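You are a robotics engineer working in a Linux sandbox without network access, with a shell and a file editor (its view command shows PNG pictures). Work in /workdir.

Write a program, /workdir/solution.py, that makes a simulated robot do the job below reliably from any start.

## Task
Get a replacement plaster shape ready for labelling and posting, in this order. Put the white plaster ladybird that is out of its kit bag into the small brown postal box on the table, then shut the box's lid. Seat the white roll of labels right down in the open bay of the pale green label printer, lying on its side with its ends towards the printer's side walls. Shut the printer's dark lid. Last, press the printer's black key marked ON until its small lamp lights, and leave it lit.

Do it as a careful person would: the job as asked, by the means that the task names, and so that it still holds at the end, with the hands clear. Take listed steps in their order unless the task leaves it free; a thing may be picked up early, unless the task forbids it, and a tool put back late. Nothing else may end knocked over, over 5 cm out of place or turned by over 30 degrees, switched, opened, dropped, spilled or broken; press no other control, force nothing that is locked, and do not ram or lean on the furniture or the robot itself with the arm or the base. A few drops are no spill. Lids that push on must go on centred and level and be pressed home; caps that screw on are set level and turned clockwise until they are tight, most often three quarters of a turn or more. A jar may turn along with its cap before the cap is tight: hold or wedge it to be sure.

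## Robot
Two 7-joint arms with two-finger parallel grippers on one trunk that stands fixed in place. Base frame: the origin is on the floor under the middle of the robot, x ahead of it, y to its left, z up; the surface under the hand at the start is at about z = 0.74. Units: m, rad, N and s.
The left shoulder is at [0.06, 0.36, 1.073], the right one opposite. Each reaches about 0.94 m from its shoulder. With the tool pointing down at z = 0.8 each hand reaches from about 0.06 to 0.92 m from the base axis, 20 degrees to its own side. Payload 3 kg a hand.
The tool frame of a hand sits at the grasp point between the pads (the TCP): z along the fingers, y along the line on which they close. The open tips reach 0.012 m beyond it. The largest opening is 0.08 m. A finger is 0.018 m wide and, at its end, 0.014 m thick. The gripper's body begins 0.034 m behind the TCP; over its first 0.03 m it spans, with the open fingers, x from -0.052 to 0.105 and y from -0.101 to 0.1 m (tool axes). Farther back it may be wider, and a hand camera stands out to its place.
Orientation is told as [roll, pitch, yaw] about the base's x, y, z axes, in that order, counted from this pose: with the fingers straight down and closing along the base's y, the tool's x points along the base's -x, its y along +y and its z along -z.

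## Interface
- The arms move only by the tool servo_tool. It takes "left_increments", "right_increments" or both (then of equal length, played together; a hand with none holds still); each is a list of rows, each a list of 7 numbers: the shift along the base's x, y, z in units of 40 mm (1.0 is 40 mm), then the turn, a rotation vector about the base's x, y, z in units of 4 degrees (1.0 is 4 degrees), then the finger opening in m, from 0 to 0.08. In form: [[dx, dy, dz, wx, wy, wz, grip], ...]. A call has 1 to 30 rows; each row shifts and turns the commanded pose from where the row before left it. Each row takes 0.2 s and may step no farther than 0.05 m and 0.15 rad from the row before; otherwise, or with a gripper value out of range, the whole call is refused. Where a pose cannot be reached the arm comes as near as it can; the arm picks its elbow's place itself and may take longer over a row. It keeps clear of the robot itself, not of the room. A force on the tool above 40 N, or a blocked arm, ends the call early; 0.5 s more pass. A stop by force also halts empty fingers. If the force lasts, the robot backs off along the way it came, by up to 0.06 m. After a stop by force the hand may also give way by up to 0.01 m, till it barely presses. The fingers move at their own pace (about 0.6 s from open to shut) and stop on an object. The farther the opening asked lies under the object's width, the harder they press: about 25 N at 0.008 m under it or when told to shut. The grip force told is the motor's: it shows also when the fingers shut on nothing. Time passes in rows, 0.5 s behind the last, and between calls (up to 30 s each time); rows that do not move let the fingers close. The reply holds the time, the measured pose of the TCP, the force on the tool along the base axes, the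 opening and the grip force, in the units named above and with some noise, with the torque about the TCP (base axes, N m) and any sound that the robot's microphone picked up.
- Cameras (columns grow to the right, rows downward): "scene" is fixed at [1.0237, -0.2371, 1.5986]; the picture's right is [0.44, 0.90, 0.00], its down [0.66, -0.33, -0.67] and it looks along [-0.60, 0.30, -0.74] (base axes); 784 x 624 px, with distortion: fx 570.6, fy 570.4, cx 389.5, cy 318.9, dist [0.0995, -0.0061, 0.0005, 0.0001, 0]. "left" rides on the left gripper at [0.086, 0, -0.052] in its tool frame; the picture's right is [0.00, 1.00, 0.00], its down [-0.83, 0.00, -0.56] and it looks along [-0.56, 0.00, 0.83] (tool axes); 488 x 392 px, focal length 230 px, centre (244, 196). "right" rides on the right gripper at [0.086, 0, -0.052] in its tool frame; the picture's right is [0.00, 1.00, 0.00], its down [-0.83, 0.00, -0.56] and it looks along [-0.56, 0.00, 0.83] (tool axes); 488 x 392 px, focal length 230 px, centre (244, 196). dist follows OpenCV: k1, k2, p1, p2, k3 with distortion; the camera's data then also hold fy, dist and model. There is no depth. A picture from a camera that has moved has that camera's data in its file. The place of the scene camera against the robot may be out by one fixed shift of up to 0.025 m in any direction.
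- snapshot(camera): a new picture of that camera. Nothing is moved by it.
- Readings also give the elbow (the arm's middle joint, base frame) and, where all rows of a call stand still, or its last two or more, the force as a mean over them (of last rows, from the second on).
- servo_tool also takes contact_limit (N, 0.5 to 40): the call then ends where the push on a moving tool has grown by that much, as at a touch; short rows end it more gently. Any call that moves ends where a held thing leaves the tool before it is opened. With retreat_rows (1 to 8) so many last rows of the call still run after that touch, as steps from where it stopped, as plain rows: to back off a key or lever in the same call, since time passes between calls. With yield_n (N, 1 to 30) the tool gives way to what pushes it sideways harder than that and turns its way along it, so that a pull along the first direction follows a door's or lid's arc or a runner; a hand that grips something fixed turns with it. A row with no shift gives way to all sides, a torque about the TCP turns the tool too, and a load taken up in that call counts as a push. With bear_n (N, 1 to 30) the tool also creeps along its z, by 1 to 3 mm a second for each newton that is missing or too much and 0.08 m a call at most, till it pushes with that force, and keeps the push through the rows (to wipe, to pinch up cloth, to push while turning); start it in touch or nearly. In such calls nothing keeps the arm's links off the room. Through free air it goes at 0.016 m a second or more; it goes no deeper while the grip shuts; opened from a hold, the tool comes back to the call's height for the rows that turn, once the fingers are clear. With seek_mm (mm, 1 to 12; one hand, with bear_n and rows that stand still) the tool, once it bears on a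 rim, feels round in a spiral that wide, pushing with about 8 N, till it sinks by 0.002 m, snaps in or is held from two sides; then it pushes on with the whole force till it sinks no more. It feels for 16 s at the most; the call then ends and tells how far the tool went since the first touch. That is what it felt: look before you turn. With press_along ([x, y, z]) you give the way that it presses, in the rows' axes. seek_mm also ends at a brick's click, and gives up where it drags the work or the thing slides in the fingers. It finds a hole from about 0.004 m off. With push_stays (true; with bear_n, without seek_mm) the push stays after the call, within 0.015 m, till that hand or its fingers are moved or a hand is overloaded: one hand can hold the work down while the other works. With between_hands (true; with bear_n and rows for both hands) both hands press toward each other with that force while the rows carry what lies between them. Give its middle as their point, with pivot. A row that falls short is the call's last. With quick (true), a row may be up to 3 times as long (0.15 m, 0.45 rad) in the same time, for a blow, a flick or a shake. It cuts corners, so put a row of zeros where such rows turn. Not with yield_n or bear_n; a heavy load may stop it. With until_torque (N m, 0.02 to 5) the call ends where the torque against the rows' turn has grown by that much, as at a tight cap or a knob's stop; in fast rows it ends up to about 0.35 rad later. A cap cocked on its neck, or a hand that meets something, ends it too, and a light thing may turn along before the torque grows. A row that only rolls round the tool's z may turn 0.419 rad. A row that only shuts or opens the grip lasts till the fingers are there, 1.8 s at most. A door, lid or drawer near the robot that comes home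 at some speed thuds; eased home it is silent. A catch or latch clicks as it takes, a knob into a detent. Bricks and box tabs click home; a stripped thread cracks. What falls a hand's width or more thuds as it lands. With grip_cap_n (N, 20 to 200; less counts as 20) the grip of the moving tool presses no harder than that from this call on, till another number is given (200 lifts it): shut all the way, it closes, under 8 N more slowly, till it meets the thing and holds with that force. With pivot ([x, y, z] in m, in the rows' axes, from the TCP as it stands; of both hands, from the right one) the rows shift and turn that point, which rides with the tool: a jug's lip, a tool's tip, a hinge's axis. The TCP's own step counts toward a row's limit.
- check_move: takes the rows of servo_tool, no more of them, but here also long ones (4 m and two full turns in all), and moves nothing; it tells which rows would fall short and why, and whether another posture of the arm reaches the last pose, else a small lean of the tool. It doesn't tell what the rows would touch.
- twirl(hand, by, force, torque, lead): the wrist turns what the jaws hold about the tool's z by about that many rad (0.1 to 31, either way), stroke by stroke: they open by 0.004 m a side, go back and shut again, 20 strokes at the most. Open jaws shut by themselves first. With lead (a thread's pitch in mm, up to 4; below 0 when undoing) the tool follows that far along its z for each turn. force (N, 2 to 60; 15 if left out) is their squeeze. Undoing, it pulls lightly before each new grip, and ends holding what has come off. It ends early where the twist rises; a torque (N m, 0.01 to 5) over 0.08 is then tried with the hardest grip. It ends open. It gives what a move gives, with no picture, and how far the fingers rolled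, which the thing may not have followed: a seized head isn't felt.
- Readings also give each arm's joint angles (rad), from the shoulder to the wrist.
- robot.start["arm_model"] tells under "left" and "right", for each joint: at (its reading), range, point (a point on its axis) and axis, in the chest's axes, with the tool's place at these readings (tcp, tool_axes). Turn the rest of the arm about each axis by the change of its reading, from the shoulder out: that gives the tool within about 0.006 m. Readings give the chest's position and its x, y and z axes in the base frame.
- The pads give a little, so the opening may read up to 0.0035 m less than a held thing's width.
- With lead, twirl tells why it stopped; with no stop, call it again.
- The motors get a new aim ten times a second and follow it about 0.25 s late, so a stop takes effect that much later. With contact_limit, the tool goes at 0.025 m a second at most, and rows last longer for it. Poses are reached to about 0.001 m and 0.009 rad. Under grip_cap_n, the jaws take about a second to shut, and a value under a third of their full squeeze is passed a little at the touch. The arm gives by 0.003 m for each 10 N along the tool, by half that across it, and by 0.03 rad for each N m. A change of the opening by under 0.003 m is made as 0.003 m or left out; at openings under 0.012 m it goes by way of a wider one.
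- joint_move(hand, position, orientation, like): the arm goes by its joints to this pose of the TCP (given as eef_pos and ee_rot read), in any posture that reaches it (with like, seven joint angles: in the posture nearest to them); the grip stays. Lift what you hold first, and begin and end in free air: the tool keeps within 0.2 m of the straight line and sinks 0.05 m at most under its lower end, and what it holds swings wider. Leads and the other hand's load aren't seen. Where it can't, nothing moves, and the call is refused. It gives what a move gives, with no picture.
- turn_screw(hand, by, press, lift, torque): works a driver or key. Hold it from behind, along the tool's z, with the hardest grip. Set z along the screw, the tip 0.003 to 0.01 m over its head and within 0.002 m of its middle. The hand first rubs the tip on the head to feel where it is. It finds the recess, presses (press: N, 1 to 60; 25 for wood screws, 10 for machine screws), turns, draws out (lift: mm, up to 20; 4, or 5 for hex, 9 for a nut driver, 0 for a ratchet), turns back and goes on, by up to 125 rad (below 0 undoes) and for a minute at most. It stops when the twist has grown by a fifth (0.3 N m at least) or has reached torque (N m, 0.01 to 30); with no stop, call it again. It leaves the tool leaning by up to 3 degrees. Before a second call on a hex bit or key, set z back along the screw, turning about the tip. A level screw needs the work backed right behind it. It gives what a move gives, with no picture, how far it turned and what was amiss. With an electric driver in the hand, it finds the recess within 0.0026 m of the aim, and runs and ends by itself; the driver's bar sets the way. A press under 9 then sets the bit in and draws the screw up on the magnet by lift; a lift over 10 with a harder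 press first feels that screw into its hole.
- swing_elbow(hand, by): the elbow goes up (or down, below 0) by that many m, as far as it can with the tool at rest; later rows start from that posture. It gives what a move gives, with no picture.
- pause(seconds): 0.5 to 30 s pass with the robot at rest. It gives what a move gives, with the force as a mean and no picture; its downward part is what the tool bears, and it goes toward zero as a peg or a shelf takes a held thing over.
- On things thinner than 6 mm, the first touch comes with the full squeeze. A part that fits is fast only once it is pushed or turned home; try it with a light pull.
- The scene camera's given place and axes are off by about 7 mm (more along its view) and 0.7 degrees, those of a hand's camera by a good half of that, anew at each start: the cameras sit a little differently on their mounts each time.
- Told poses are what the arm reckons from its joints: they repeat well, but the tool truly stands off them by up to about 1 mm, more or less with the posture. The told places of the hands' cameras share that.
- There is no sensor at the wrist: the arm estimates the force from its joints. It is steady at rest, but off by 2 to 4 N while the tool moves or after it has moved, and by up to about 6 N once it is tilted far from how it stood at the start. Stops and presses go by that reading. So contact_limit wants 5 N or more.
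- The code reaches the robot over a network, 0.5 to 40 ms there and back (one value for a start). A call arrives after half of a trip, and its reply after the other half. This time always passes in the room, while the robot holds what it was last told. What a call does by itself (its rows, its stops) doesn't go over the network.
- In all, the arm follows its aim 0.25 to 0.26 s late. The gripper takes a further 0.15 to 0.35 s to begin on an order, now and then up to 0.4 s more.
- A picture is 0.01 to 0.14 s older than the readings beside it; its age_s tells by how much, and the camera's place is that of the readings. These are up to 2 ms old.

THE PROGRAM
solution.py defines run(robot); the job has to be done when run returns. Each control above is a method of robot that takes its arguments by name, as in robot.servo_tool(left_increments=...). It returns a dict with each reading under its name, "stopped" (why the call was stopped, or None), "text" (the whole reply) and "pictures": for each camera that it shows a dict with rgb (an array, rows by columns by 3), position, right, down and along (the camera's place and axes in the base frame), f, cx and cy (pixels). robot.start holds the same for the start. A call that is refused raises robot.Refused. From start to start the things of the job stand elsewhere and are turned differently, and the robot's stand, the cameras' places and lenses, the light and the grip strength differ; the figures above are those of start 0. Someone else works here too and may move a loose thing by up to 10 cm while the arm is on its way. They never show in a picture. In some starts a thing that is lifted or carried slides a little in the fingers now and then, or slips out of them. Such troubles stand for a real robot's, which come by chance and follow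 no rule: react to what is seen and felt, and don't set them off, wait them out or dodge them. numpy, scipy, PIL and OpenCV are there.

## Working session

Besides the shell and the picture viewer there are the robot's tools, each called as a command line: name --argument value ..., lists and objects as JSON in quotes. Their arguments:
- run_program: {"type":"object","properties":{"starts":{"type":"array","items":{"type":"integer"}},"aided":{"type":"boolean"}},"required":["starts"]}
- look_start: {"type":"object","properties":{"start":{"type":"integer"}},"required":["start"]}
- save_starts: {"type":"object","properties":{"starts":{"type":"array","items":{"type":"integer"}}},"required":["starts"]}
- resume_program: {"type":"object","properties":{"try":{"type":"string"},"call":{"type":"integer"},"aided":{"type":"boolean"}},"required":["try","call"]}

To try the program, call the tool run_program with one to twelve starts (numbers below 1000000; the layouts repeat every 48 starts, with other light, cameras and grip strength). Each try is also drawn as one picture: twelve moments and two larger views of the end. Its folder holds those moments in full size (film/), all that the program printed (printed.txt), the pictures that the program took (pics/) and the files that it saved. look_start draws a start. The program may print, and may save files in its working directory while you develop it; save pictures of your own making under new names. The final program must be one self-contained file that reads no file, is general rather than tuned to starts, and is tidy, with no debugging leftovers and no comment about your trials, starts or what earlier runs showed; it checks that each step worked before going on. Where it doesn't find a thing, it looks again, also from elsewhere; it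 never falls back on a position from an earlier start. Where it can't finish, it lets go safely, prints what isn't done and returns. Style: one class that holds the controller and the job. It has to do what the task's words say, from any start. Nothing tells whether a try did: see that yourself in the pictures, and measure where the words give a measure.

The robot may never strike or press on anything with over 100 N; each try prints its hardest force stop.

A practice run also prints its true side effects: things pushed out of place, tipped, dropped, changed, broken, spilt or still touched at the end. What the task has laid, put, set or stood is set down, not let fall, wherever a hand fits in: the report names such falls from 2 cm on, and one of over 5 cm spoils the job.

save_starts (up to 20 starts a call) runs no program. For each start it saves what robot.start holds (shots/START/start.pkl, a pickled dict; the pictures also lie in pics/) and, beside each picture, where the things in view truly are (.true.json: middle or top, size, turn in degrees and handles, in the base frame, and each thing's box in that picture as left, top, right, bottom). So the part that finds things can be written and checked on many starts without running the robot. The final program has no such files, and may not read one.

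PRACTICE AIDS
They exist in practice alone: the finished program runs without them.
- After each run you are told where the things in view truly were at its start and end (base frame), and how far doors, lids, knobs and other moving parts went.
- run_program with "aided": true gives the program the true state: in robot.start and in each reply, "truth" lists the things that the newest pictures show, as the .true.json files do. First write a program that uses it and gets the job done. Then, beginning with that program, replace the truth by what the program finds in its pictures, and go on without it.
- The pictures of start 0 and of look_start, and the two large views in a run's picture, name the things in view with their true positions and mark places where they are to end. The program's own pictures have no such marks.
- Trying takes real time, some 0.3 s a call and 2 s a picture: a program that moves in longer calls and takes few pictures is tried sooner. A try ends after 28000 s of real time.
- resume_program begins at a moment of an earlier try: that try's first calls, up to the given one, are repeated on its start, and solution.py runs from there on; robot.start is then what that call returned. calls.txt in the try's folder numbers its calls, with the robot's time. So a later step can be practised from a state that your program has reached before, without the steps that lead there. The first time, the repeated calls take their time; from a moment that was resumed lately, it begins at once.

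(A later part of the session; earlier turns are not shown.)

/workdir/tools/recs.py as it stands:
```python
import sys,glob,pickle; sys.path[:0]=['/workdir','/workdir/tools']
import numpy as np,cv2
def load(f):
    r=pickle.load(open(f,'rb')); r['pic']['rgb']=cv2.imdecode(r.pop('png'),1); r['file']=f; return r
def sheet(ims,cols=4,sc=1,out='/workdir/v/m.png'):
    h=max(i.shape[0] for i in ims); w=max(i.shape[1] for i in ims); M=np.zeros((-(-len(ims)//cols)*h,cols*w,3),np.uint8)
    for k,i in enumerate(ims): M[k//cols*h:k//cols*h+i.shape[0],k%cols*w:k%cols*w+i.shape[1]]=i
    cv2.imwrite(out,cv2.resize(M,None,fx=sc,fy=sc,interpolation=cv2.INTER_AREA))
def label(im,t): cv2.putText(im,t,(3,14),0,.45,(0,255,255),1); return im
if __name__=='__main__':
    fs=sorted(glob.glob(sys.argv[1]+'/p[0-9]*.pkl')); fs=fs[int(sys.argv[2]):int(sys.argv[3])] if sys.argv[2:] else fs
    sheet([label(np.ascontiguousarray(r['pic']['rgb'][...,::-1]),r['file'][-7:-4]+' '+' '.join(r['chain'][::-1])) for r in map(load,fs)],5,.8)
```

run_program --starts '[384,385,388,390,391,393,394,396,397,398,399,400]'

```text
start 384: the program ran to its end; ended at 210 s after 101 calls; force stops 0; side effects: none; picture: runs/033_start384/film.png
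truly, at the start (base frame, m): plaster ladybird middle [0.482, 0.021, 0.746], turned -158.0 degrees; postal box top [0.516, -0.162, 0.743], turned -174.0 degrees; postal box lid middle [0.527, -0.277, 0.845], turned to 130.0 degrees (shut 0.0, open 130.0); label roll middle [0.745, 0.343, 0.764], turned 60.0 degrees; label roll bay top [0.557, 0.231, 0.752], turned 76.0 degrees; printer lid middle [0.506, 0.244, 0.848], turned to 110.0 degrees (shut 0.0, open 110.0); printer power key middle [0.603, 0.189, 0.81], slid to -0.0 (shut 0.0, open 0.002); printer print key middle [0.617, 0.247, 0.81], slid to -0.0 (shut 0.0, open 0.002); postal box middle [0.516, -0.162, 0.762], turned -174.0 degrees; label printer middle [0.597, 0.221, 0.775], turned 76.0 degrees; crimson paint lid middle [0.631, 0.481, 0.774], turned to -0.0 degrees (shut 0.0, open 150.0); crimson and blue paint strip middle [0.631, 0.464, 0.766], turned -93.0 degrees; large dotted plaster heart middle [0.663, 0.459, 0.765], turned -89.0 degrees; lips painting kit middle [0.663, 0.472, 0.767], turned -87.0 degrees; self-seal flap middle [0.563, 0.467, 0.749], turned to 0.0 degrees (shut 0.0, open 165.0); plaster sweetheart plaque middle [0.615, 0.457, 0.747], turned -89.0 degrees
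truly, at the end (base frame, m): postal box top [0.516, -0.158, 0.743], turned -174.0 degrees; postal box lid middle [0.515, -0.15, 0.785], turned to -0.0 degrees (shut 0.0, open 130.0); label roll middle [0.56, 0.231, 0.776], turned -104.0 degrees; printer lid middle [0.556, 0.231, 0.813], turned to -0.0 degrees (shut 0.0, open 110.0); printer power key middle [0.603, 0.189, 0.81], slid to -0.0 (shut 0.0, open 0.002); magenta and lilac paint strip middle [0.5, 0.554, 0.766], turned -93.0 degrees; red and pink paint strip middle [0.476, 0.468, 0.748], turned -97.0 degrees; ring painting kit middle [0.509, 0.471, 0.749], turned -92.0 degrees; frame painting kit middle [0.534, 0.556, 0.767], turned -91.0 degrees; pink and yellow paint strip middle [0.46, 0.557, 0.748], turned -89.0 degrees; plaster heart frame middle [0.534, 0.557, 0.765], turned -89.0 degrees; plaster heart ring middle [0.511, 0.463, 0.747], turned -89.0 degrees; cloud painting kit middle [0.49, 0.561, 0.749], turned -88.0 degrees; plaster button cloud middle [0.485, 0.555, 0.746], turned -89.0 degrees; mini paint brush middle [0.511, 0.51, 0.743], turned 176.0 degrees; ornate plaster heart middle [0.534, 0.488, 0.747], turned -89.0 degrees
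truly, parts that move: postal box lid turns from 0 (shut) to 130 (open) degrees: 130 at the start, -0 to 130 on the way, -0 at the end; printer lid turns from 0 (shut) to 110 (open) degrees: 110 at the start, -0 to 110 on the way, -0 at the end; printer power key slides from 0 (shut) to 2 (open) mm: -0 at the start, -0 to 1.1 on the way, -0 at the end; printer print key slides from 0 (shut) to 2 (open) mm: -0 at the start, -0 to -0 on the way, -0 at the end; crimson paint lid turns from 0 (shut) to 150 (open) degrees: -0 at the start, -0 to -0 on the way, -0 at the end; self-seal flap turns from 0 (shut) to 165 (open) degrees: 0 at the start, 0 to 0 on the way, 0 at the end; pink paint lid turns from 0 (shut) to 150 (open) degrees: -0 at the start, -0 to -0 on the way, -0 at the end; red paint lid turns from 0 (shut) to 150 (open) degrees: -0 at the start, -0 to -0 on the way, -0 at the end
Done: find the things
Done: put the ladybird into the box
Done: shut the box
Done: seat the roll in the printer
Done: shut the printer
Done: switch the printer on

start 385: the program ran to its end; ended at 189 s after 94 calls; force stops 0; side effects: none; picture: runs/033_start385/film.png
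truly, at the start (base frame, m): plaster ladybird middle [0.778, 0.22, 0.746], turned -106.0 degrees; postal box top [0.448, -0.073, 0.743], turned -3.0 degrees; postal box lid middle [0.454, 0.042, 0.845], turned to 130.0 degrees (shut 0.0, open 130.0); label roll middle [0.782, 0.077, 0.764], turned 44.0 degrees; label roll bay top [0.616, 0.024, 0.752], turned 76.0 degrees; printer lid middle [0.565, 0.037, 0.848], turned to 110.0 degrees (shut 0.0, open 110.0); printer power key middle [0.662, -0.019, 0.81], slid to -0.0 (shut 0.0, open 0.002); printer print key middle [0.676, 0.039, 0.81], slid to -0.0 (shut 0.0, open 0.002); postal box middle [0.448, -0.073, 0.762], turned -3.0 degrees; label printer middle [0.656, 0.014, 0.775], turned 76.0 degrees
truly, at the end (base frame, m): postal box top [0.448, -0.074, 0.743], turned -3.0 degrees; postal box lid middle [0.447, -0.082, 0.785], turned to -0.0 degrees (shut 0.0, open 130.0); printer lid middle [0.615, 0.024, 0.813], turned to -0.0 degrees (shut 0.0, open 110.0); printer power key middle [0.662, -0.019, 0.81], slid to -0.0 (shut 0.0, open 0.002)
truly, parts that move: postal box lid turns from 0 (shut) to 130 (open) degrees: 130 at the start, -0 to 130 on the way, -0 at the end; printer lid turns from 0 (shut) to 110 (open) degrees: 110 at the start, -0 to 110 on the way, -0 at the end; printer power key slides from 0 (shut) to 2 (open) mm: -0 at the start, -0 to 1.1 on the way, -0 at the end; printer print key slides from 0 (shut) to 2 (open) mm: -0 at the start, -0 to -0 on the way, -0 at the end; blue paint lid turns from 0 (shut) to 150 (open) degrees: -0 at the start, -0 to -0 on the way, -0 at the end; peach paint lid turns from 0 (shut) to 150 (open) degrees: -0 at the start, -0 to -0 on the way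, -0 at the end; crimson paint lid turns from 0 (shut) to 150 (open) degrees: -0 at the start, -0 to -0 on the way, -0 at the end; self-seal flap turns from 0 (shut) to 165 (open) degrees: 0 at the start, 0 to 0 on the way, 0 at the end
Done: find the things
Done: put the ladybird into the box
Done: shut the box
Done: seat the roll in the printer
Done: shut the printer
Done: switch the printer on

start 388: the program ran to its end; ended at 192 s after 92 calls; force stops 0; side effects: none; picture: runs/033_start388/film.png
truly, at the start (base frame, m): plaster ladybird middle [0.497, 0.03, 0.746], turned -176.0 degrees; postal box top [0.4, -0.088, 0.743], turned -132.0 degrees; postal box lid middle [0.486, -0.165, 0.845], turned to 130.0 degrees (shut 0.0, open 130.0); label roll middle [0.735, 0.157, 0.764], turned 152.0 degrees; label roll bay top [0.622, -0.027, 0.752], turned 150.0 degrees; printer lid middle [0.596, -0.072, 0.848], turned to 110.0 degrees (shut 0.0, open 110.0); printer power key middle [0.675, 0.006, 0.81], slid to -0.0 (shut 0.0, open 0.002); printer print key middle [0.623, 0.036, 0.81], slid to -0.0 (shut 0.0, open 0.002); postal box middle [0.4, -0.088, 0.762], turned -132.0 degrees; label printer middle [0.642, 0.009, 0.775], turned 150.0 degrees; crimson and blue paint strip middle [0.88, 0.342, 0.766], turned -138.0 degrees; plaster heart ring middle [0.795, 0.426, 0.747], turned -134.0 degrees; large dotted plaster heart middle [0.899, 0.316, 0.765], turned -134.0 degrees; plaster sweetheart plaque middle [0.864, 0.348, 0.747], turned -134.0 degrees
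truly, at the end (base frame, m): postal box top [0.397, -0.085, 0.743], turned -132.0 degrees; postal box lid middle [0.391, -0.08, 0.785], turned to -0.0 degrees (shut 0.0, open 130.0); printer lid middle [0.622, -0.027, 0.813], turned to -0.0 degrees (shut 0.0, open 110.0); printer power key middle [0.676, 0.006, 0.81], slid to -0.0 (shut 0.0, open 0.002)
truly, parts that move: postal box lid turns from 0 (shut) to 130 (open) degrees: 130 at the start, -0 to 130 on the way, -0 at the end; printer lid turns from 0 (shut) to 110 (open) degrees: 110 at the start, -0 to 110 on the way, -0 at the end; printer power key slides from 0 (shut) to 2 (open) mm: -0 at the start, -0 to 1.2 on the way, -0 at the end; printer print key slides from 0 (shut) to 2 (open) mm: -0 at the start, -0 to -0 on the way, -0 at the end; kitchen scale tare button slides from 0 (shut) to 2 (open) mm: -0 at the start, -0 to -0 on the way, -0 at the end; blue paint lid turns from 0 (shut) to 150 (open) degrees: -0 at the start, -0 to -0 on the way, -0 at the end; peach paint lid turns from 0 (shut) to 150 (open) degrees: -0 at the start, -0 to -0 on the way, -0 at the end; ink pad lid turns from 0 (shut) to 165 (open) degrees: -0 at the start, -0 to -0 on the way, -0 at the end
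Done: find the things
Done: put the ladybird into the box
Done: shut the box
Done: seat the roll in the printer
Done: shut the printer
Done: switch the printer on

start 390: the program ran to its end; ended at 183 s after 93 calls; force stops 0; side effects: none; picture: runs/033_start390/film.png
truly, at the start (base frame, m): plaster ladybird middle [0.568, 0.181, 0.746], turned -96.0 degrees; postal box top [0.46, -0.105, 0.743], turned 126.0 degrees; postal box lid middle [0.367, -0.173, 0.845], turned to 130.0 degrees (shut 0.0, open 130.0); label roll middle [0.839, 0.223, 0.764], turned -6.0 degrees; label roll bay top [0.677, 0.123, 0.752], turned 115.0 degrees; printer lid middle [0.629, 0.101, 0.848], turned to 110.0 degrees (shut 0.0, open 110.0); printer power key middle [0.739, 0.119, 0.81], slid to -0.0 (shut 0.0, open 0.002); printer print key middle [0.714, 0.174, 0.81], slid to -0.0 (shut 0.0, open 0.002); label printer middle [0.714, 0.141, 0.775], turned 115.0 degrees; postal box middle [0.46, -0.105, 0.762], turned 126.0 degrees
truly, at the end (base frame, m): postal box top [0.462, -0.103, 0.743], turned 127.0 degrees; postal box lid middle [0.468, -0.098, 0.785], turned to -0.0 degrees (shut 0.0, open 130.0); printer lid middle [0.676, 0.123, 0.813], turned to -0.0 degrees (shut 0.0, open 110.0); printer power key middle [0.739, 0.119, 0.81], slid to -0.0 (shut 0.0, open 0.002)
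truly, parts that move: postal box lid turns from 0 (shut) to 130 (open) degrees: 130 at the start, -0 to 130 on the way, -0 at the end; printer lid turns from 0 (shut) to 110 (open) degrees: 110 at the start, -0 to 110 on the way, -0 at the end; printer power key slides from 0 (shut) to 2 (open) mm: -0 at the start, -0 to 1.4 on the way, -0 at the end; printer print key slides from 0 (shut) to 2 (open) mm: -0 at the start, -0 to -0 on the way, -0 at the end; self-seal flap turns from 0 (shut) to 165 (open) degrees: 0 at the start, 0 to 0 on the way, 0 at the end; crimson paint lid turns from 0 (shut) to 150 (open) degrees: -0 at the start, -0 to -0 on the way, -0 at the end; pink paint lid turns from 0 (shut) to 150 (open) degrees: -0 at the start, -0 to -0 on the way, -0 at the end; peach paint lid turns from 0 (shut) to 150 (open) degrees: -0 at the start, -0 to -0 on the way, -0 at the end
Done: find the things
Done: put the ladybird into the box
Done: shut the box
Done: seat the roll in the printer
Done: shut the printer
Done: switch the printer on

start 391: the program ran to its end; ended at 229 s after 115 calls; force stops 0; side effects: none; picture: runs/033_start391/film.png
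truly, at the start (base frame, m): plaster ladybird middle [0.747, 0.207, 0.746], turned -19.0 degrees; postal box top [0.517, 0.049, 0.743], turned 81.0 degrees; postal box lid middle [0.403, 0.067, 0.845], turned to 130.0 degrees (shut 0.0, open 130.0); label roll middle [0.759, 0.083, 0.764], turned 43.0 degrees; label roll bay top [0.761, -0.142, 0.752], turned 96.0 degrees; printer lid middle [0.708, -0.147, 0.848], turned to 110.0 degrees (shut 0.0, open 110.0); printer power key middle [0.818, -0.166, 0.81], slid to -0.0 (shut 0.0, open 0.002); postal box middle [0.517, 0.049, 0.762], turned 81.0 degrees; printer print key middle [0.813, -0.106, 0.81], slid to -0.0 (shut 0.0, open 0.002); label printer middle [0.802, -0.138, 0.775], turned 96.0 degrees
truly, at the end (base frame, m): postal box lid middle [0.526, 0.047, 0.785], turned to -0.0 degrees (shut 0.0, open 130.0); label roll middle [0.755, -0.143, 0.776], turned -84.0 degrees; label roll bay top [0.761, -0.142, 0.752], turned 95.0 degrees; printer lid middle [0.76, -0.142, 0.813], turned to -0.0 degrees (shut 0.0, open 110.0); printer power key middle [0.818, -0.166, 0.81], slid to -0.0 (shut 0.0, open 0.002)
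truly, parts that move: postal box lid turns from 0 (shut) to 130 (open) degrees: 130 at the start, -0 to 130 on the way, -0 at the end; printer lid turns from 0 (shut) to 110 (open) degrees: 110 at the start, -0 to 110 on the way, -0 at the end; printer power key slides from 0 (shut) to 2 (open) mm: -0 at the start, -0 to 1.3 on the way, -0 at the end; printer print key slides from 0 (shut) to 2 (open) mm: -0 at the start, -0 to -0 on the way, -0 at the end; blue paint lid turns from 0 (shut) to 150 (open) degrees: -0 at the start, -0 to -0 on the way, -0 at the end; peach paint lid turns from 0 (shut) to 150 (open) degrees: -0 at the start, -0 to -0 on the way, -0 at the end; crimson paint lid turns from 0 (shut) to 150 (open) degrees: -0 at the start, -0 to -0 on the way, -0 at the end; kitchen scale tare button slides from 0 (shut) to 2 (open) mm: -0 at the start, -0 to -0 on the way, -0 at the end
Done: find the things
Done: put the ladybird into the box
Done: shut the box
Done: seat the roll in the printer
Done: shut the printer
Done: switch the printer on

start 393: the program ran to its end; ended at 202 s after 94 calls; force stops 0; side effects: none; picture: runs/033_start393/film.png
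truly, at the start (base frame, m): plaster ladybird middle [0.642, 0.263, 0.746], turned 162.0 degrees; postal box top [0.328, -0.102, 0.743], turned 35.0 degrees; postal box lid middle [0.262, -0.007, 0.845], turned to 130.0 degrees (shut 0.0, open 130.0); label roll middle [0.691, 0.118, 0.764], turned -111.0 degrees; label roll bay top [0.684, -0.189, 0.752], turned -172.0 degrees; printer lid middle [0.691, -0.241, 0.848], turned to 110.0 degrees (shut 0.0, open 110.0); printer power key middle [0.706, -0.13, 0.81], slid to -0.0 (shut 0.0, open 0.002); ink pad lid middle [0.726, -0.486, 0.755], turned to -0.0 degrees (shut 0.0, open 165.0); ink pad middle [0.728, -0.488, 0.747], turned -135.0 degrees; printer print key middle [0.646, -0.138, 0.81], slid to -0.0 (shut 0.0, open 0.002); rubber stamp middle [0.82, -0.424, 0.779], turned -135.0 degrees; label printer middle [0.678, -0.148, 0.775], turned -172.0 degrees; blue paint lid middle [0.831, 0.295, 0.774], turned to -0.0 degrees (shut 0.0, open 150.0); peach paint lid middle [0.801, 0.331, 0.756], turned to -0.0 degrees (shut 0.0, open 150.0); pink paint lid middle [0.724, 0.407, 0.756], turned to -0.0 degrees (shut 0.0, open 150.0)
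truly, at the end (base frame, m): postal box lid middle [0.333, -0.109, 0.785], turned to -0.0 degrees (shut 0.0, open 130.0); label roll middle [0.682, -0.181, 0.776], turned -171.0 degrees; printer lid middle [0.684, -0.189, 0.813], turned to -0.0 degrees (shut 0.0, open 110.0); printer power key middle [0.706, -0.13, 0.81], slid to -0.0 (shut 0.0, open 0.002)
truly, parts that move: postal box lid turns from 0 (shut) to 130 (open) degrees: 130 at the start, -0 to 130 on the way, -0 at the end; printer lid turns from 0 (shut) to 110 (open) degrees: 110 at the start, -0 to 110 on the way, -0 at the end; printer power key slides from 0 (shut) to 2 (open) mm: -0 at the start, -0 to 1.3 on the way, -0 at the end; ink pad lid turns from 0 (shut) to 165 (open) degrees: -0 at the start, -0 to -0 on the way, -0 at the end; printer print key slides from 0 (shut) to 2 (open) mm: -0 at the start, -0 to -0 on the way, -0 at the end; blue paint lid turns from 0 (shut) to 150 (open) degrees: -0 at the start, -0 to -0 on the way, -0 at the end; peach paint lid turns from 0 (shut) to 150 (open) degrees: -0 at the start, -0 to -0 on the way, -0 at the end; pink paint lid turns from 0 (shut) to 150 (open) degrees: -0 at the start, -0 to -0 on the way, -0 at the end
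Done: find the things
Done: put the ladybird into the box
Done: shut the box
Done: seat the roll in the printer
Done: shut the printer
Done: switch the printer on

start 394: the program ran to its end; ended at 226 s after 109 calls; force stops 0; side effects: none; picture: runs/033_start394/film.png
truly, at the start (base frame, m): plaster ladybird middle [0.769, 0.218, 0.746], turned 91.0 degrees; postal box top [0.311, -0.059, 0.743], turned 138.0 degrees; postal box lid middle [0.233, -0.144, 0.845], turned to 130.0 degrees (shut 0.0, open 130.0); label roll middle [0.773, -0.068, 0.764], turned 147.0 degrees; label roll bay top [0.639, -0.094, 0.752], turned -79.0 degrees; printer lid middle [0.691, -0.084, 0.848], turned to 110.0 degrees (shut 0.0, open 110.0); printer power key middle [0.58, -0.074, 0.81], slid to -0.0 (shut 0.0, open 0.002); printer print key middle [0.59, -0.133, 0.81], slid to -0.0 (shut 0.0, open 0.002); label printer middle [0.598, -0.101, 0.775], turned -79.0 degrees; postal box middle [0.311, -0.059, 0.762], turned 138.0 degrees; pink paint lid middle [0.724, 0.407, 0.756], turned to -0.0 degrees (shut 0.0, open 150.0); blue paint lid middle [0.831, 0.295, 0.774], turned to -0.0 degrees (shut 0.0, open 150.0); peach paint lid middle [0.801, 0.331, 0.756], turned to -0.0 degrees (shut 0.0, open 150.0); plaster heart ring middle [0.759, 0.391, 0.747], turned -134.0 degrees; ink pad lid middle [0.726, -0.486, 0.755], turned to -0.0 degrees (shut 0.0, open 165.0)
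truly, at the end (base frame, m): postal box top [0.313, -0.058, 0.743], turned 138.0 degrees; postal box lid middle [0.319, -0.052, 0.785], turned to -0.0 degrees (shut 0.0, open 130.0); label roll middle [0.634, -0.094, 0.776], turned 100.0 degrees; printer lid middle [0.64, -0.093, 0.813], turned to -0.0 degrees (shut 0.0, open 110.0); printer power key middle [0.58, -0.074, 0.81], slid to -0.0 (shut 0.0, open 0.002)
truly, parts that move: postal box lid turns from 0 (shut) to 130 (open) degrees: 130 at the start, -0 to 130 on the way, -0 at the end; printer lid turns from 0 (shut) to 110 (open) degrees: 110 at the start, -0 to 110 on the way, -0 at the end; printer power key slides from 0 (shut) to 2 (open) mm: -0 at the start, -0 to 1.2 on the way, -0 at the end; printer print key slides from 0 (shut) to 2 (open) mm: -0 at the start, -0 to -0 on the way, -0 at the end; pink paint lid turns from 0 (shut) to 150 (open) degrees: -0 at the start, -0 to -0 on the way, -0 at the end; blue paint lid turns from 0 (shut) to 150 (open) degrees: -0 at the start, -0 to -0 on the way, -0 at the end; peach paint lid turns from 0 (shut) to 150 (open) degrees: -0 at the start, -0 to -0 on the way, -0 at the end; ink pad lid turns from 0 (shut) to 165 (open) degrees: -0 at the start, -0 to -0 on the way, -0 at the end
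Done: find the things
Done: put the ladybird into the box
Done: shut the box
Done: seat the roll in the printer
Done: shut the printer
Done: switch the printer on

start 396: the program ran to its end; ended at 182 s after 92 calls; force stops 0; side effects: none; picture: runs/033_start396/film.png
truly, at the start (base frame, m): plaster ladybird middle [0.691, 0.332, 0.746], turned -11.0 degrees; postal box top [0.433, -0.023, 0.743], turned -8.0 degrees; postal box lid middle [0.449, 0.092, 0.845], turned to 130.0 degrees (shut 0.0, open 130.0); label roll middle [0.538, 0.197, 0.764], turned -178.0 degrees; label roll bay top [0.661, 0.004, 0.752], turned -135.0 degrees; printer lid middle [0.698, -0.034, 0.848], turned to 110.0 degrees (shut 0.0, open 110.0); printer power key middle [0.643, 0.064, 0.81], slid to -0.0 (shut 0.0, open 0.002); printer print key middle [0.601, 0.021, 0.81], slid to -0.0 (shut 0.0, open 0.002); label printer middle [0.632, 0.033, 0.775], turned -135.0 degrees; postal box middle [0.433, -0.023, 0.762], turned -8.0 degrees; ink pad lid middle [0.762, -0.45, 0.755], turned to -0.0 degrees (shut 0.0, open 165.0)
truly, at the end (base frame, m): postal box lid middle [0.432, -0.031, 0.785], turned to -0.0 degrees (shut 0.0, open 130.0); label roll middle [0.664, 0.001, 0.776], turned -135.0 degrees; label roll bay top [0.661, 0.004, 0.752], turned -135.0 degrees; printer lid middle [0.661, 0.003, 0.813], turned to -0.0 degrees (shut 0.0, open 110.0); printer power key middle [0.643, 0.064, 0.81], slid to -0.0 (shut 0.0, open 0.002)
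truly, parts that move: postal box lid turns from 0 (shut) to 130 (open) degrees: 130 at the start, -0 to 130 on the way, -0 at the end; printer lid turns from 0 (shut) to 110 (open) degrees: 110 at the start, -0 to 110 on the way, -0 at the end; printer power key slides from 0 (shut) to 2 (open) mm: -0 at the start, -0 to 1.1 on the way, -0 at the end; printer print key slides from 0 (shut) to 2 (open) mm: -0 at the start, -0 to -0 on the way, -0 at the end; ink pad lid turns from 0 (shut) to 165 (open) degrees: -0 at the start, -0 to -0 on the way, -0 at the end; kitchen scale tare button slides from 0 (shut) to 2 (open) mm: -0 at the start, -0 to -0 on the way, -0 at the end; blue paint lid turns from 0 (shut) to 150 (open) degrees: -0 at the start, -0 to -0 on the way, -0 at the end; crimson paint lid turns from 0 (shut) to 150 (open) degrees: -0 at the start, -0 to -0 on the way, -0 at the end
Done: find the things
Done: put the ladybird into the box
Done: shut the box
Done: seat the roll in the printer
Done: shut the printer
Done: switch the printer on

start 397: the program ran to its end; ended at 188 s after 93 calls; force stops 0; side effects: none; picture: runs/033_start397/film.png
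truly, at the start (base frame, m): plaster ladybird middle [0.644, 0.112, 0.746], turned 96.0 degrees; postal box top [0.48, 0.047, 0.743], turned 115.0 degrees; postal box lid middle [0.375, -0.001, 0.845], turned to 130.0 degrees (shut 0.0, open 130.0); label roll middle [0.658, 0.194, 0.764], turned -36.0 degrees; label roll bay top [0.676, -0.014, 0.752], turned -5.0 degrees; printer lid middle [0.681, 0.039, 0.848], turned to 110.0 degrees (shut 0.0, open 110.0); printer power key middle [0.641, -0.066, 0.81], slid to -0.0 (shut 0.0, open 0.002); printer print key middle [0.701, -0.071, 0.81], slid to -0.0 (shut 0.0, open 0.002); label printer middle [0.672, -0.055, 0.775], turned -5.0 degrees; postal box middle [0.48, 0.047, 0.762], turned 115.0 degrees
truly, at the end (base frame, m): postal box lid middle [0.488, 0.051, 0.785], turned to -0.0 degrees (shut 0.0, open 130.0); printer lid middle [0.677, -0.014, 0.813], turned to -0.0 degrees (shut 0.0, open 110.0); printer power key middle [0.642, -0.066, 0.81], slid to -0.0 (shut 0.0, open 0.002)
truly, parts that move: postal box lid turns from 0 (shut) to 130 (open) degrees: 130 at the start, -0 to 130 on the way, -0 at the end; printer lid turns from 0 (shut) to 110 (open) degrees: 110 at the start, -0 to 110 on the way, -0 at the end; printer power key slides from 0 (shut) to 2 (open) mm: -0 at the start, -0 to 1.2 on the way, -0 at the end; printer print key slides from 0 (shut) to 2 (open) mm: -0 at the start, -0 to -0 on the way, -0 at the end; kitchen scale tare button slides from 0 (shut) to 2 (open) mm: -0 at the start, -0 to -0 on the way, -0 at the end; peach paint lid turns from 0 (shut) to 150 (open) degrees: -0 at the start, -0 to -0 on the way, -0 at the end; pink paint lid turns from 0 (shut) to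 150 (open) degrees: -0 at the start, -0 to -0 on the way, -0 at the end; blue paint lid turns from 0 (shut) to 150 (open) degrees: -0 at the start, -0 to -0 on the way, -0 at the end
Done: find the things
Done: put the ladybird into the box
Done: shut the box
Done: seat the roll in the printer
Done: shut the printer
Done: switch the printer on

start 398: the program ran to its end; ended at 202 s after 96 calls; force stops 0; side effects: none; picture: runs/033_start398/film.png
truly, at the start (base frame, m): plaster ladybird middle [0.691, 0.267, 0.746], turned -15.0 degrees; postal box top [0.32, -0.072, 0.743], turned 109.0 degrees; postal box lid middle [0.21, -0.109, 0.845], turned to 130.0 degrees (shut 0.0, open 130.0); label roll middle [0.731, -0.079, 0.764], turned -71.0 degrees; label roll bay top [0.544, -0.042, 0.752], turned 143.0 degrees; printer lid middle [0.512, -0.084, 0.848], turned to 110.0 degrees (shut 0.0, open 110.0); printer power key middle [0.601, -0.016, 0.81], slid to -0.0 (shut 0.0, open 0.002); printer print key middle [0.554, 0.02, 0.81], slid to -0.0 (shut 0.0, open 0.002); blue paint lid middle [0.831, 0.295, 0.774], turned to -0.0 degrees (shut 0.0, open 150.0); plaster heart ring middle [0.759, 0.391, 0.747], turned -134.0 degrees; ring painting kit middle [0.763, 0.397, 0.749], turned -137.0 degrees; self-seal flap middle [0.799, 0.357, 0.749], turned to 0.0 degrees (shut 0.0, open 165.0); red and pink paint strip middle [0.738, 0.418, 0.748], turned -142.0 degrees; crimson and blue paint strip middle [0.845, 0.307, 0.766], turned -138.0 degrees; crimson paint lid middle [0.857, 0.319, 0.774], turned to -0.0 degrees (shut 0.0, open 150.0); red and peach paint strip middle [0.815, 0.342, 0.748], turned -142.0 degrees
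truly, at the end (base frame, m): postal box top [0.321, -0.072, 0.743], turned 109.0 degrees; postal box lid middle [0.329, -0.069, 0.785], turned to -0.0 degrees (shut 0.0, open 130.0); label roll middle [0.545, -0.033, 0.776], turned -37.0 degrees; label roll bay top [0.544, -0.042, 0.752], turned 143.0 degrees; printer lid middle [0.544, -0.042, 0.813], turned to -0.0 degrees (shut 0.0, open 110.0); printer power key middle [0.601, -0.016, 0.81], slid to -0.0 (shut 0.0, open 0.002)
truly, parts that move: postal box lid turns from 0 (shut) to 130 (open) degrees: 130 at the start, -0 to 130 on the way, -0 at the end; printer lid turns from 0 (shut) to 110 (open) degrees: 110 at the start, -0 to 110 on the way, -0 at the end; printer power key slides from 0 (shut) to 2 (open) mm: -0 at the start, -0 to 1.2 on the way, -0 at the end; printer print key slides from 0 (shut) to 2 (open) mm: -0 at the start, -0 to -0 on the way, -0 at the end; blue paint lid turns from 0 (shut) to 150 (open) degrees: -0 at the start, -0 to -0 on the way, -0 at the end; self-seal flap turns from 0 (shut) to 165 (open) degrees: 0 at the start, 0 to 0 on the way, 0 at the end; crimson paint lid turns from 0 (shut) to 150 (open) degrees: -0 at the start, -0 to -0 on the way, -0 at the end; ink pad lid turns from 0 (shut) to 165 (open) degrees: -0 at the start, -0 to -0 on the way, -0 at the end
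Done: find the things
Done: put the ladybird into the box
Done: shut the box
Done: seat the roll in the printer
Done: shut the printer
Done: switch the printer on

start 399: the program ran to its end; ended at 181 s after 92 calls; force stops 0; side effects: none; picture: runs/033_start399/film.png
truly, at the start (base frame, m): plaster ladybird middle [0.585, 0.242, 0.746], turned -140.0 degrees; postal box top [0.397, -0.1, 0.743], turned -129.0 degrees; postal box lid middle [0.486, -0.172, 0.845], turned to 130.0 degrees (shut 0.0, open 130.0); label roll middle [0.74, 0.086, 0.764], turned 83.0 degrees; label roll bay top [0.487, 0.073, 0.752], turned 97.0 degrees; printer lid middle [0.435, 0.067, 0.848], turned to 110.0 degrees (shut 0.0, open 110.0); printer power key middle [0.545, 0.05, 0.81], slid to -0.0 (shut 0.0, open 0.002); printer print key middle [0.538, 0.11, 0.81], slid to -0.0 (shut 0.0, open 0.002); label printer middle [0.528, 0.078, 0.775], turned 97.0 degrees; postal box middle [0.397, -0.1, 0.762], turned -129.0 degrees
truly, at the end (base frame, m): postal box top [0.392, -0.096, 0.743], turned -130.0 degrees; postal box lid middle [0.386, -0.09, 0.785], turned to -0.0 degrees (shut 0.0, open 130.0); label roll middle [0.482, 0.073, 0.776], turned -82.0 degrees; printer lid middle [0.487, 0.073, 0.813], turned to -0.0 degrees (shut 0.0, open 110.0); printer power key middle [0.545, 0.05, 0.81], slid to -0.0 (shut 0.0, open 0.002)
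truly, parts that move: postal box lid turns from 0 (shut) to 130 (open) degrees: 130 at the start, -0 to 130 on the way, -0 at the end; printer lid turns from 0 (shut) to 110 (open) degrees: 110 at the start, -0 to 110 on the way, -0 at the end; printer power key slides from 0 (shut) to 2 (open) mm: -0 at the start, -0 to 1.1 on the way, -0 at the end; printer print key slides from 0 (shut) to 2 (open) mm: -0 at the start, -0 to -0 on the way, -0 at the end; kitchen scale tare button slides from 0 (shut) to 2 (open) mm: -0 at the start, -0 to -0 on the way, -0 at the end; self-seal flap turns from 0 (shut) to 165 (open) degrees: 0 at the start, 0 to 0 on the way, 0 at the end; ink pad lid turns from 0 (shut) to 165 (open) degrees: -0 at the start, -0 to -0 on the way, -0 at the end
Done: find the things
Done: put the ladybird into the box
Done: shut the box
Done: seat the roll in the printer
Done: shut the printer
Done: switch the printer on

start 400: the program ran to its end; ended at 196 s after 90 calls; force stops 0; side effects: none; picture: runs/033_start400/film.png
truly, at the start (base frame, m): plaster ladybird middle [0.65, 0.216, 0.746], turned -160.0 degrees; postal box top [0.455, -0.078, 0.743], turned 26.0 degrees; postal box lid middle [0.405, 0.026, 0.845], turned to 130.0 degrees (shut 0.0, open 130.0); label roll middle [0.756, 0.246, 0.764], turned 132.0 degrees; label roll bay top [0.639, -0.013, 0.752], turned 87.0 degrees; printer lid middle [0.586, -0.01, 0.848], turned to 110.0 degrees (shut 0.0, open 110.0); printer power key middle [0.692, -0.046, 0.81], slid to -0.0 (shut 0.0, open 0.002); postal box middle [0.455, -0.078, 0.762], turned 26.0 degrees; printer print key middle [0.696, 0.013, 0.81], slid to -0.0 (shut 0.0, open 0.002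); label printer middle [0.68, -0.016, 0.775], turned 87.0 degrees; pink paint lid middle [0.759, 0.443, 0.756], turned to -0.0 degrees (shut 0.0, open 150.0)
truly, at the end (base frame, m): postal box top [0.456, -0.079, 0.743], turned 26.0 degrees; postal box lid middle [0.459, -0.086, 0.785], turned to -0.0 degrees (shut 0.0, open 130.0); printer lid middle [0.639, -0.013, 0.813], turned to -0.0 degrees (shut 0.0, open 110.0); printer power key middle [0.692, -0.047, 0.81], slid to -0.0 (shut 0.0, open 0.002)
truly, parts that move: postal box lid turns from 0 (shut) to 130 (open) degrees: 130 at the start, -0 to 130 on the way, -0 at the end; printer lid turns from 0 (shut) to 110 (open) degrees: 110 at the start, -0 to 110 on the way, -0 at the end; printer power key slides from 0 (shut) to 2 (open) mm: -0 at the start, -0 to 1.2 on the way, -0 at the end; printer print key slides from 0 (shut) to 2 (open) mm: -0 at the start, -0 to -0 on the way, -0 at the end; pink paint lid turns from 0 (shut) to 150 (open) degrees: -0 at the start, -0 to -0 on the way, -0 at the end; kitchen scale tare button slides from 0 (shut) to 2 (open) mm: -0 at the start, -0 to -0 on the way, -0 at the end; blue paint lid turns from 0 (shut) to 150 (open) degrees: -0 at the start, -0 to -0 on the way, -0 at the end; peach paint lid turns from 0 (shut) to 150 (open) degrees: -0 at the start, -0 to -0 on the way, -0 at the end
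Done: find the things
Done: put the ladybird into the box
Done: shut the box
Done: seat the roll in the printer
Done: shut the printer
Done: switch the printer on
```

```bash
cd /workdir; export OMP_NUM_THREADS=1 OPENBLAS_NUM_THREADS=1; python3 tools/verify.py 033
```

```text
(no output)
```

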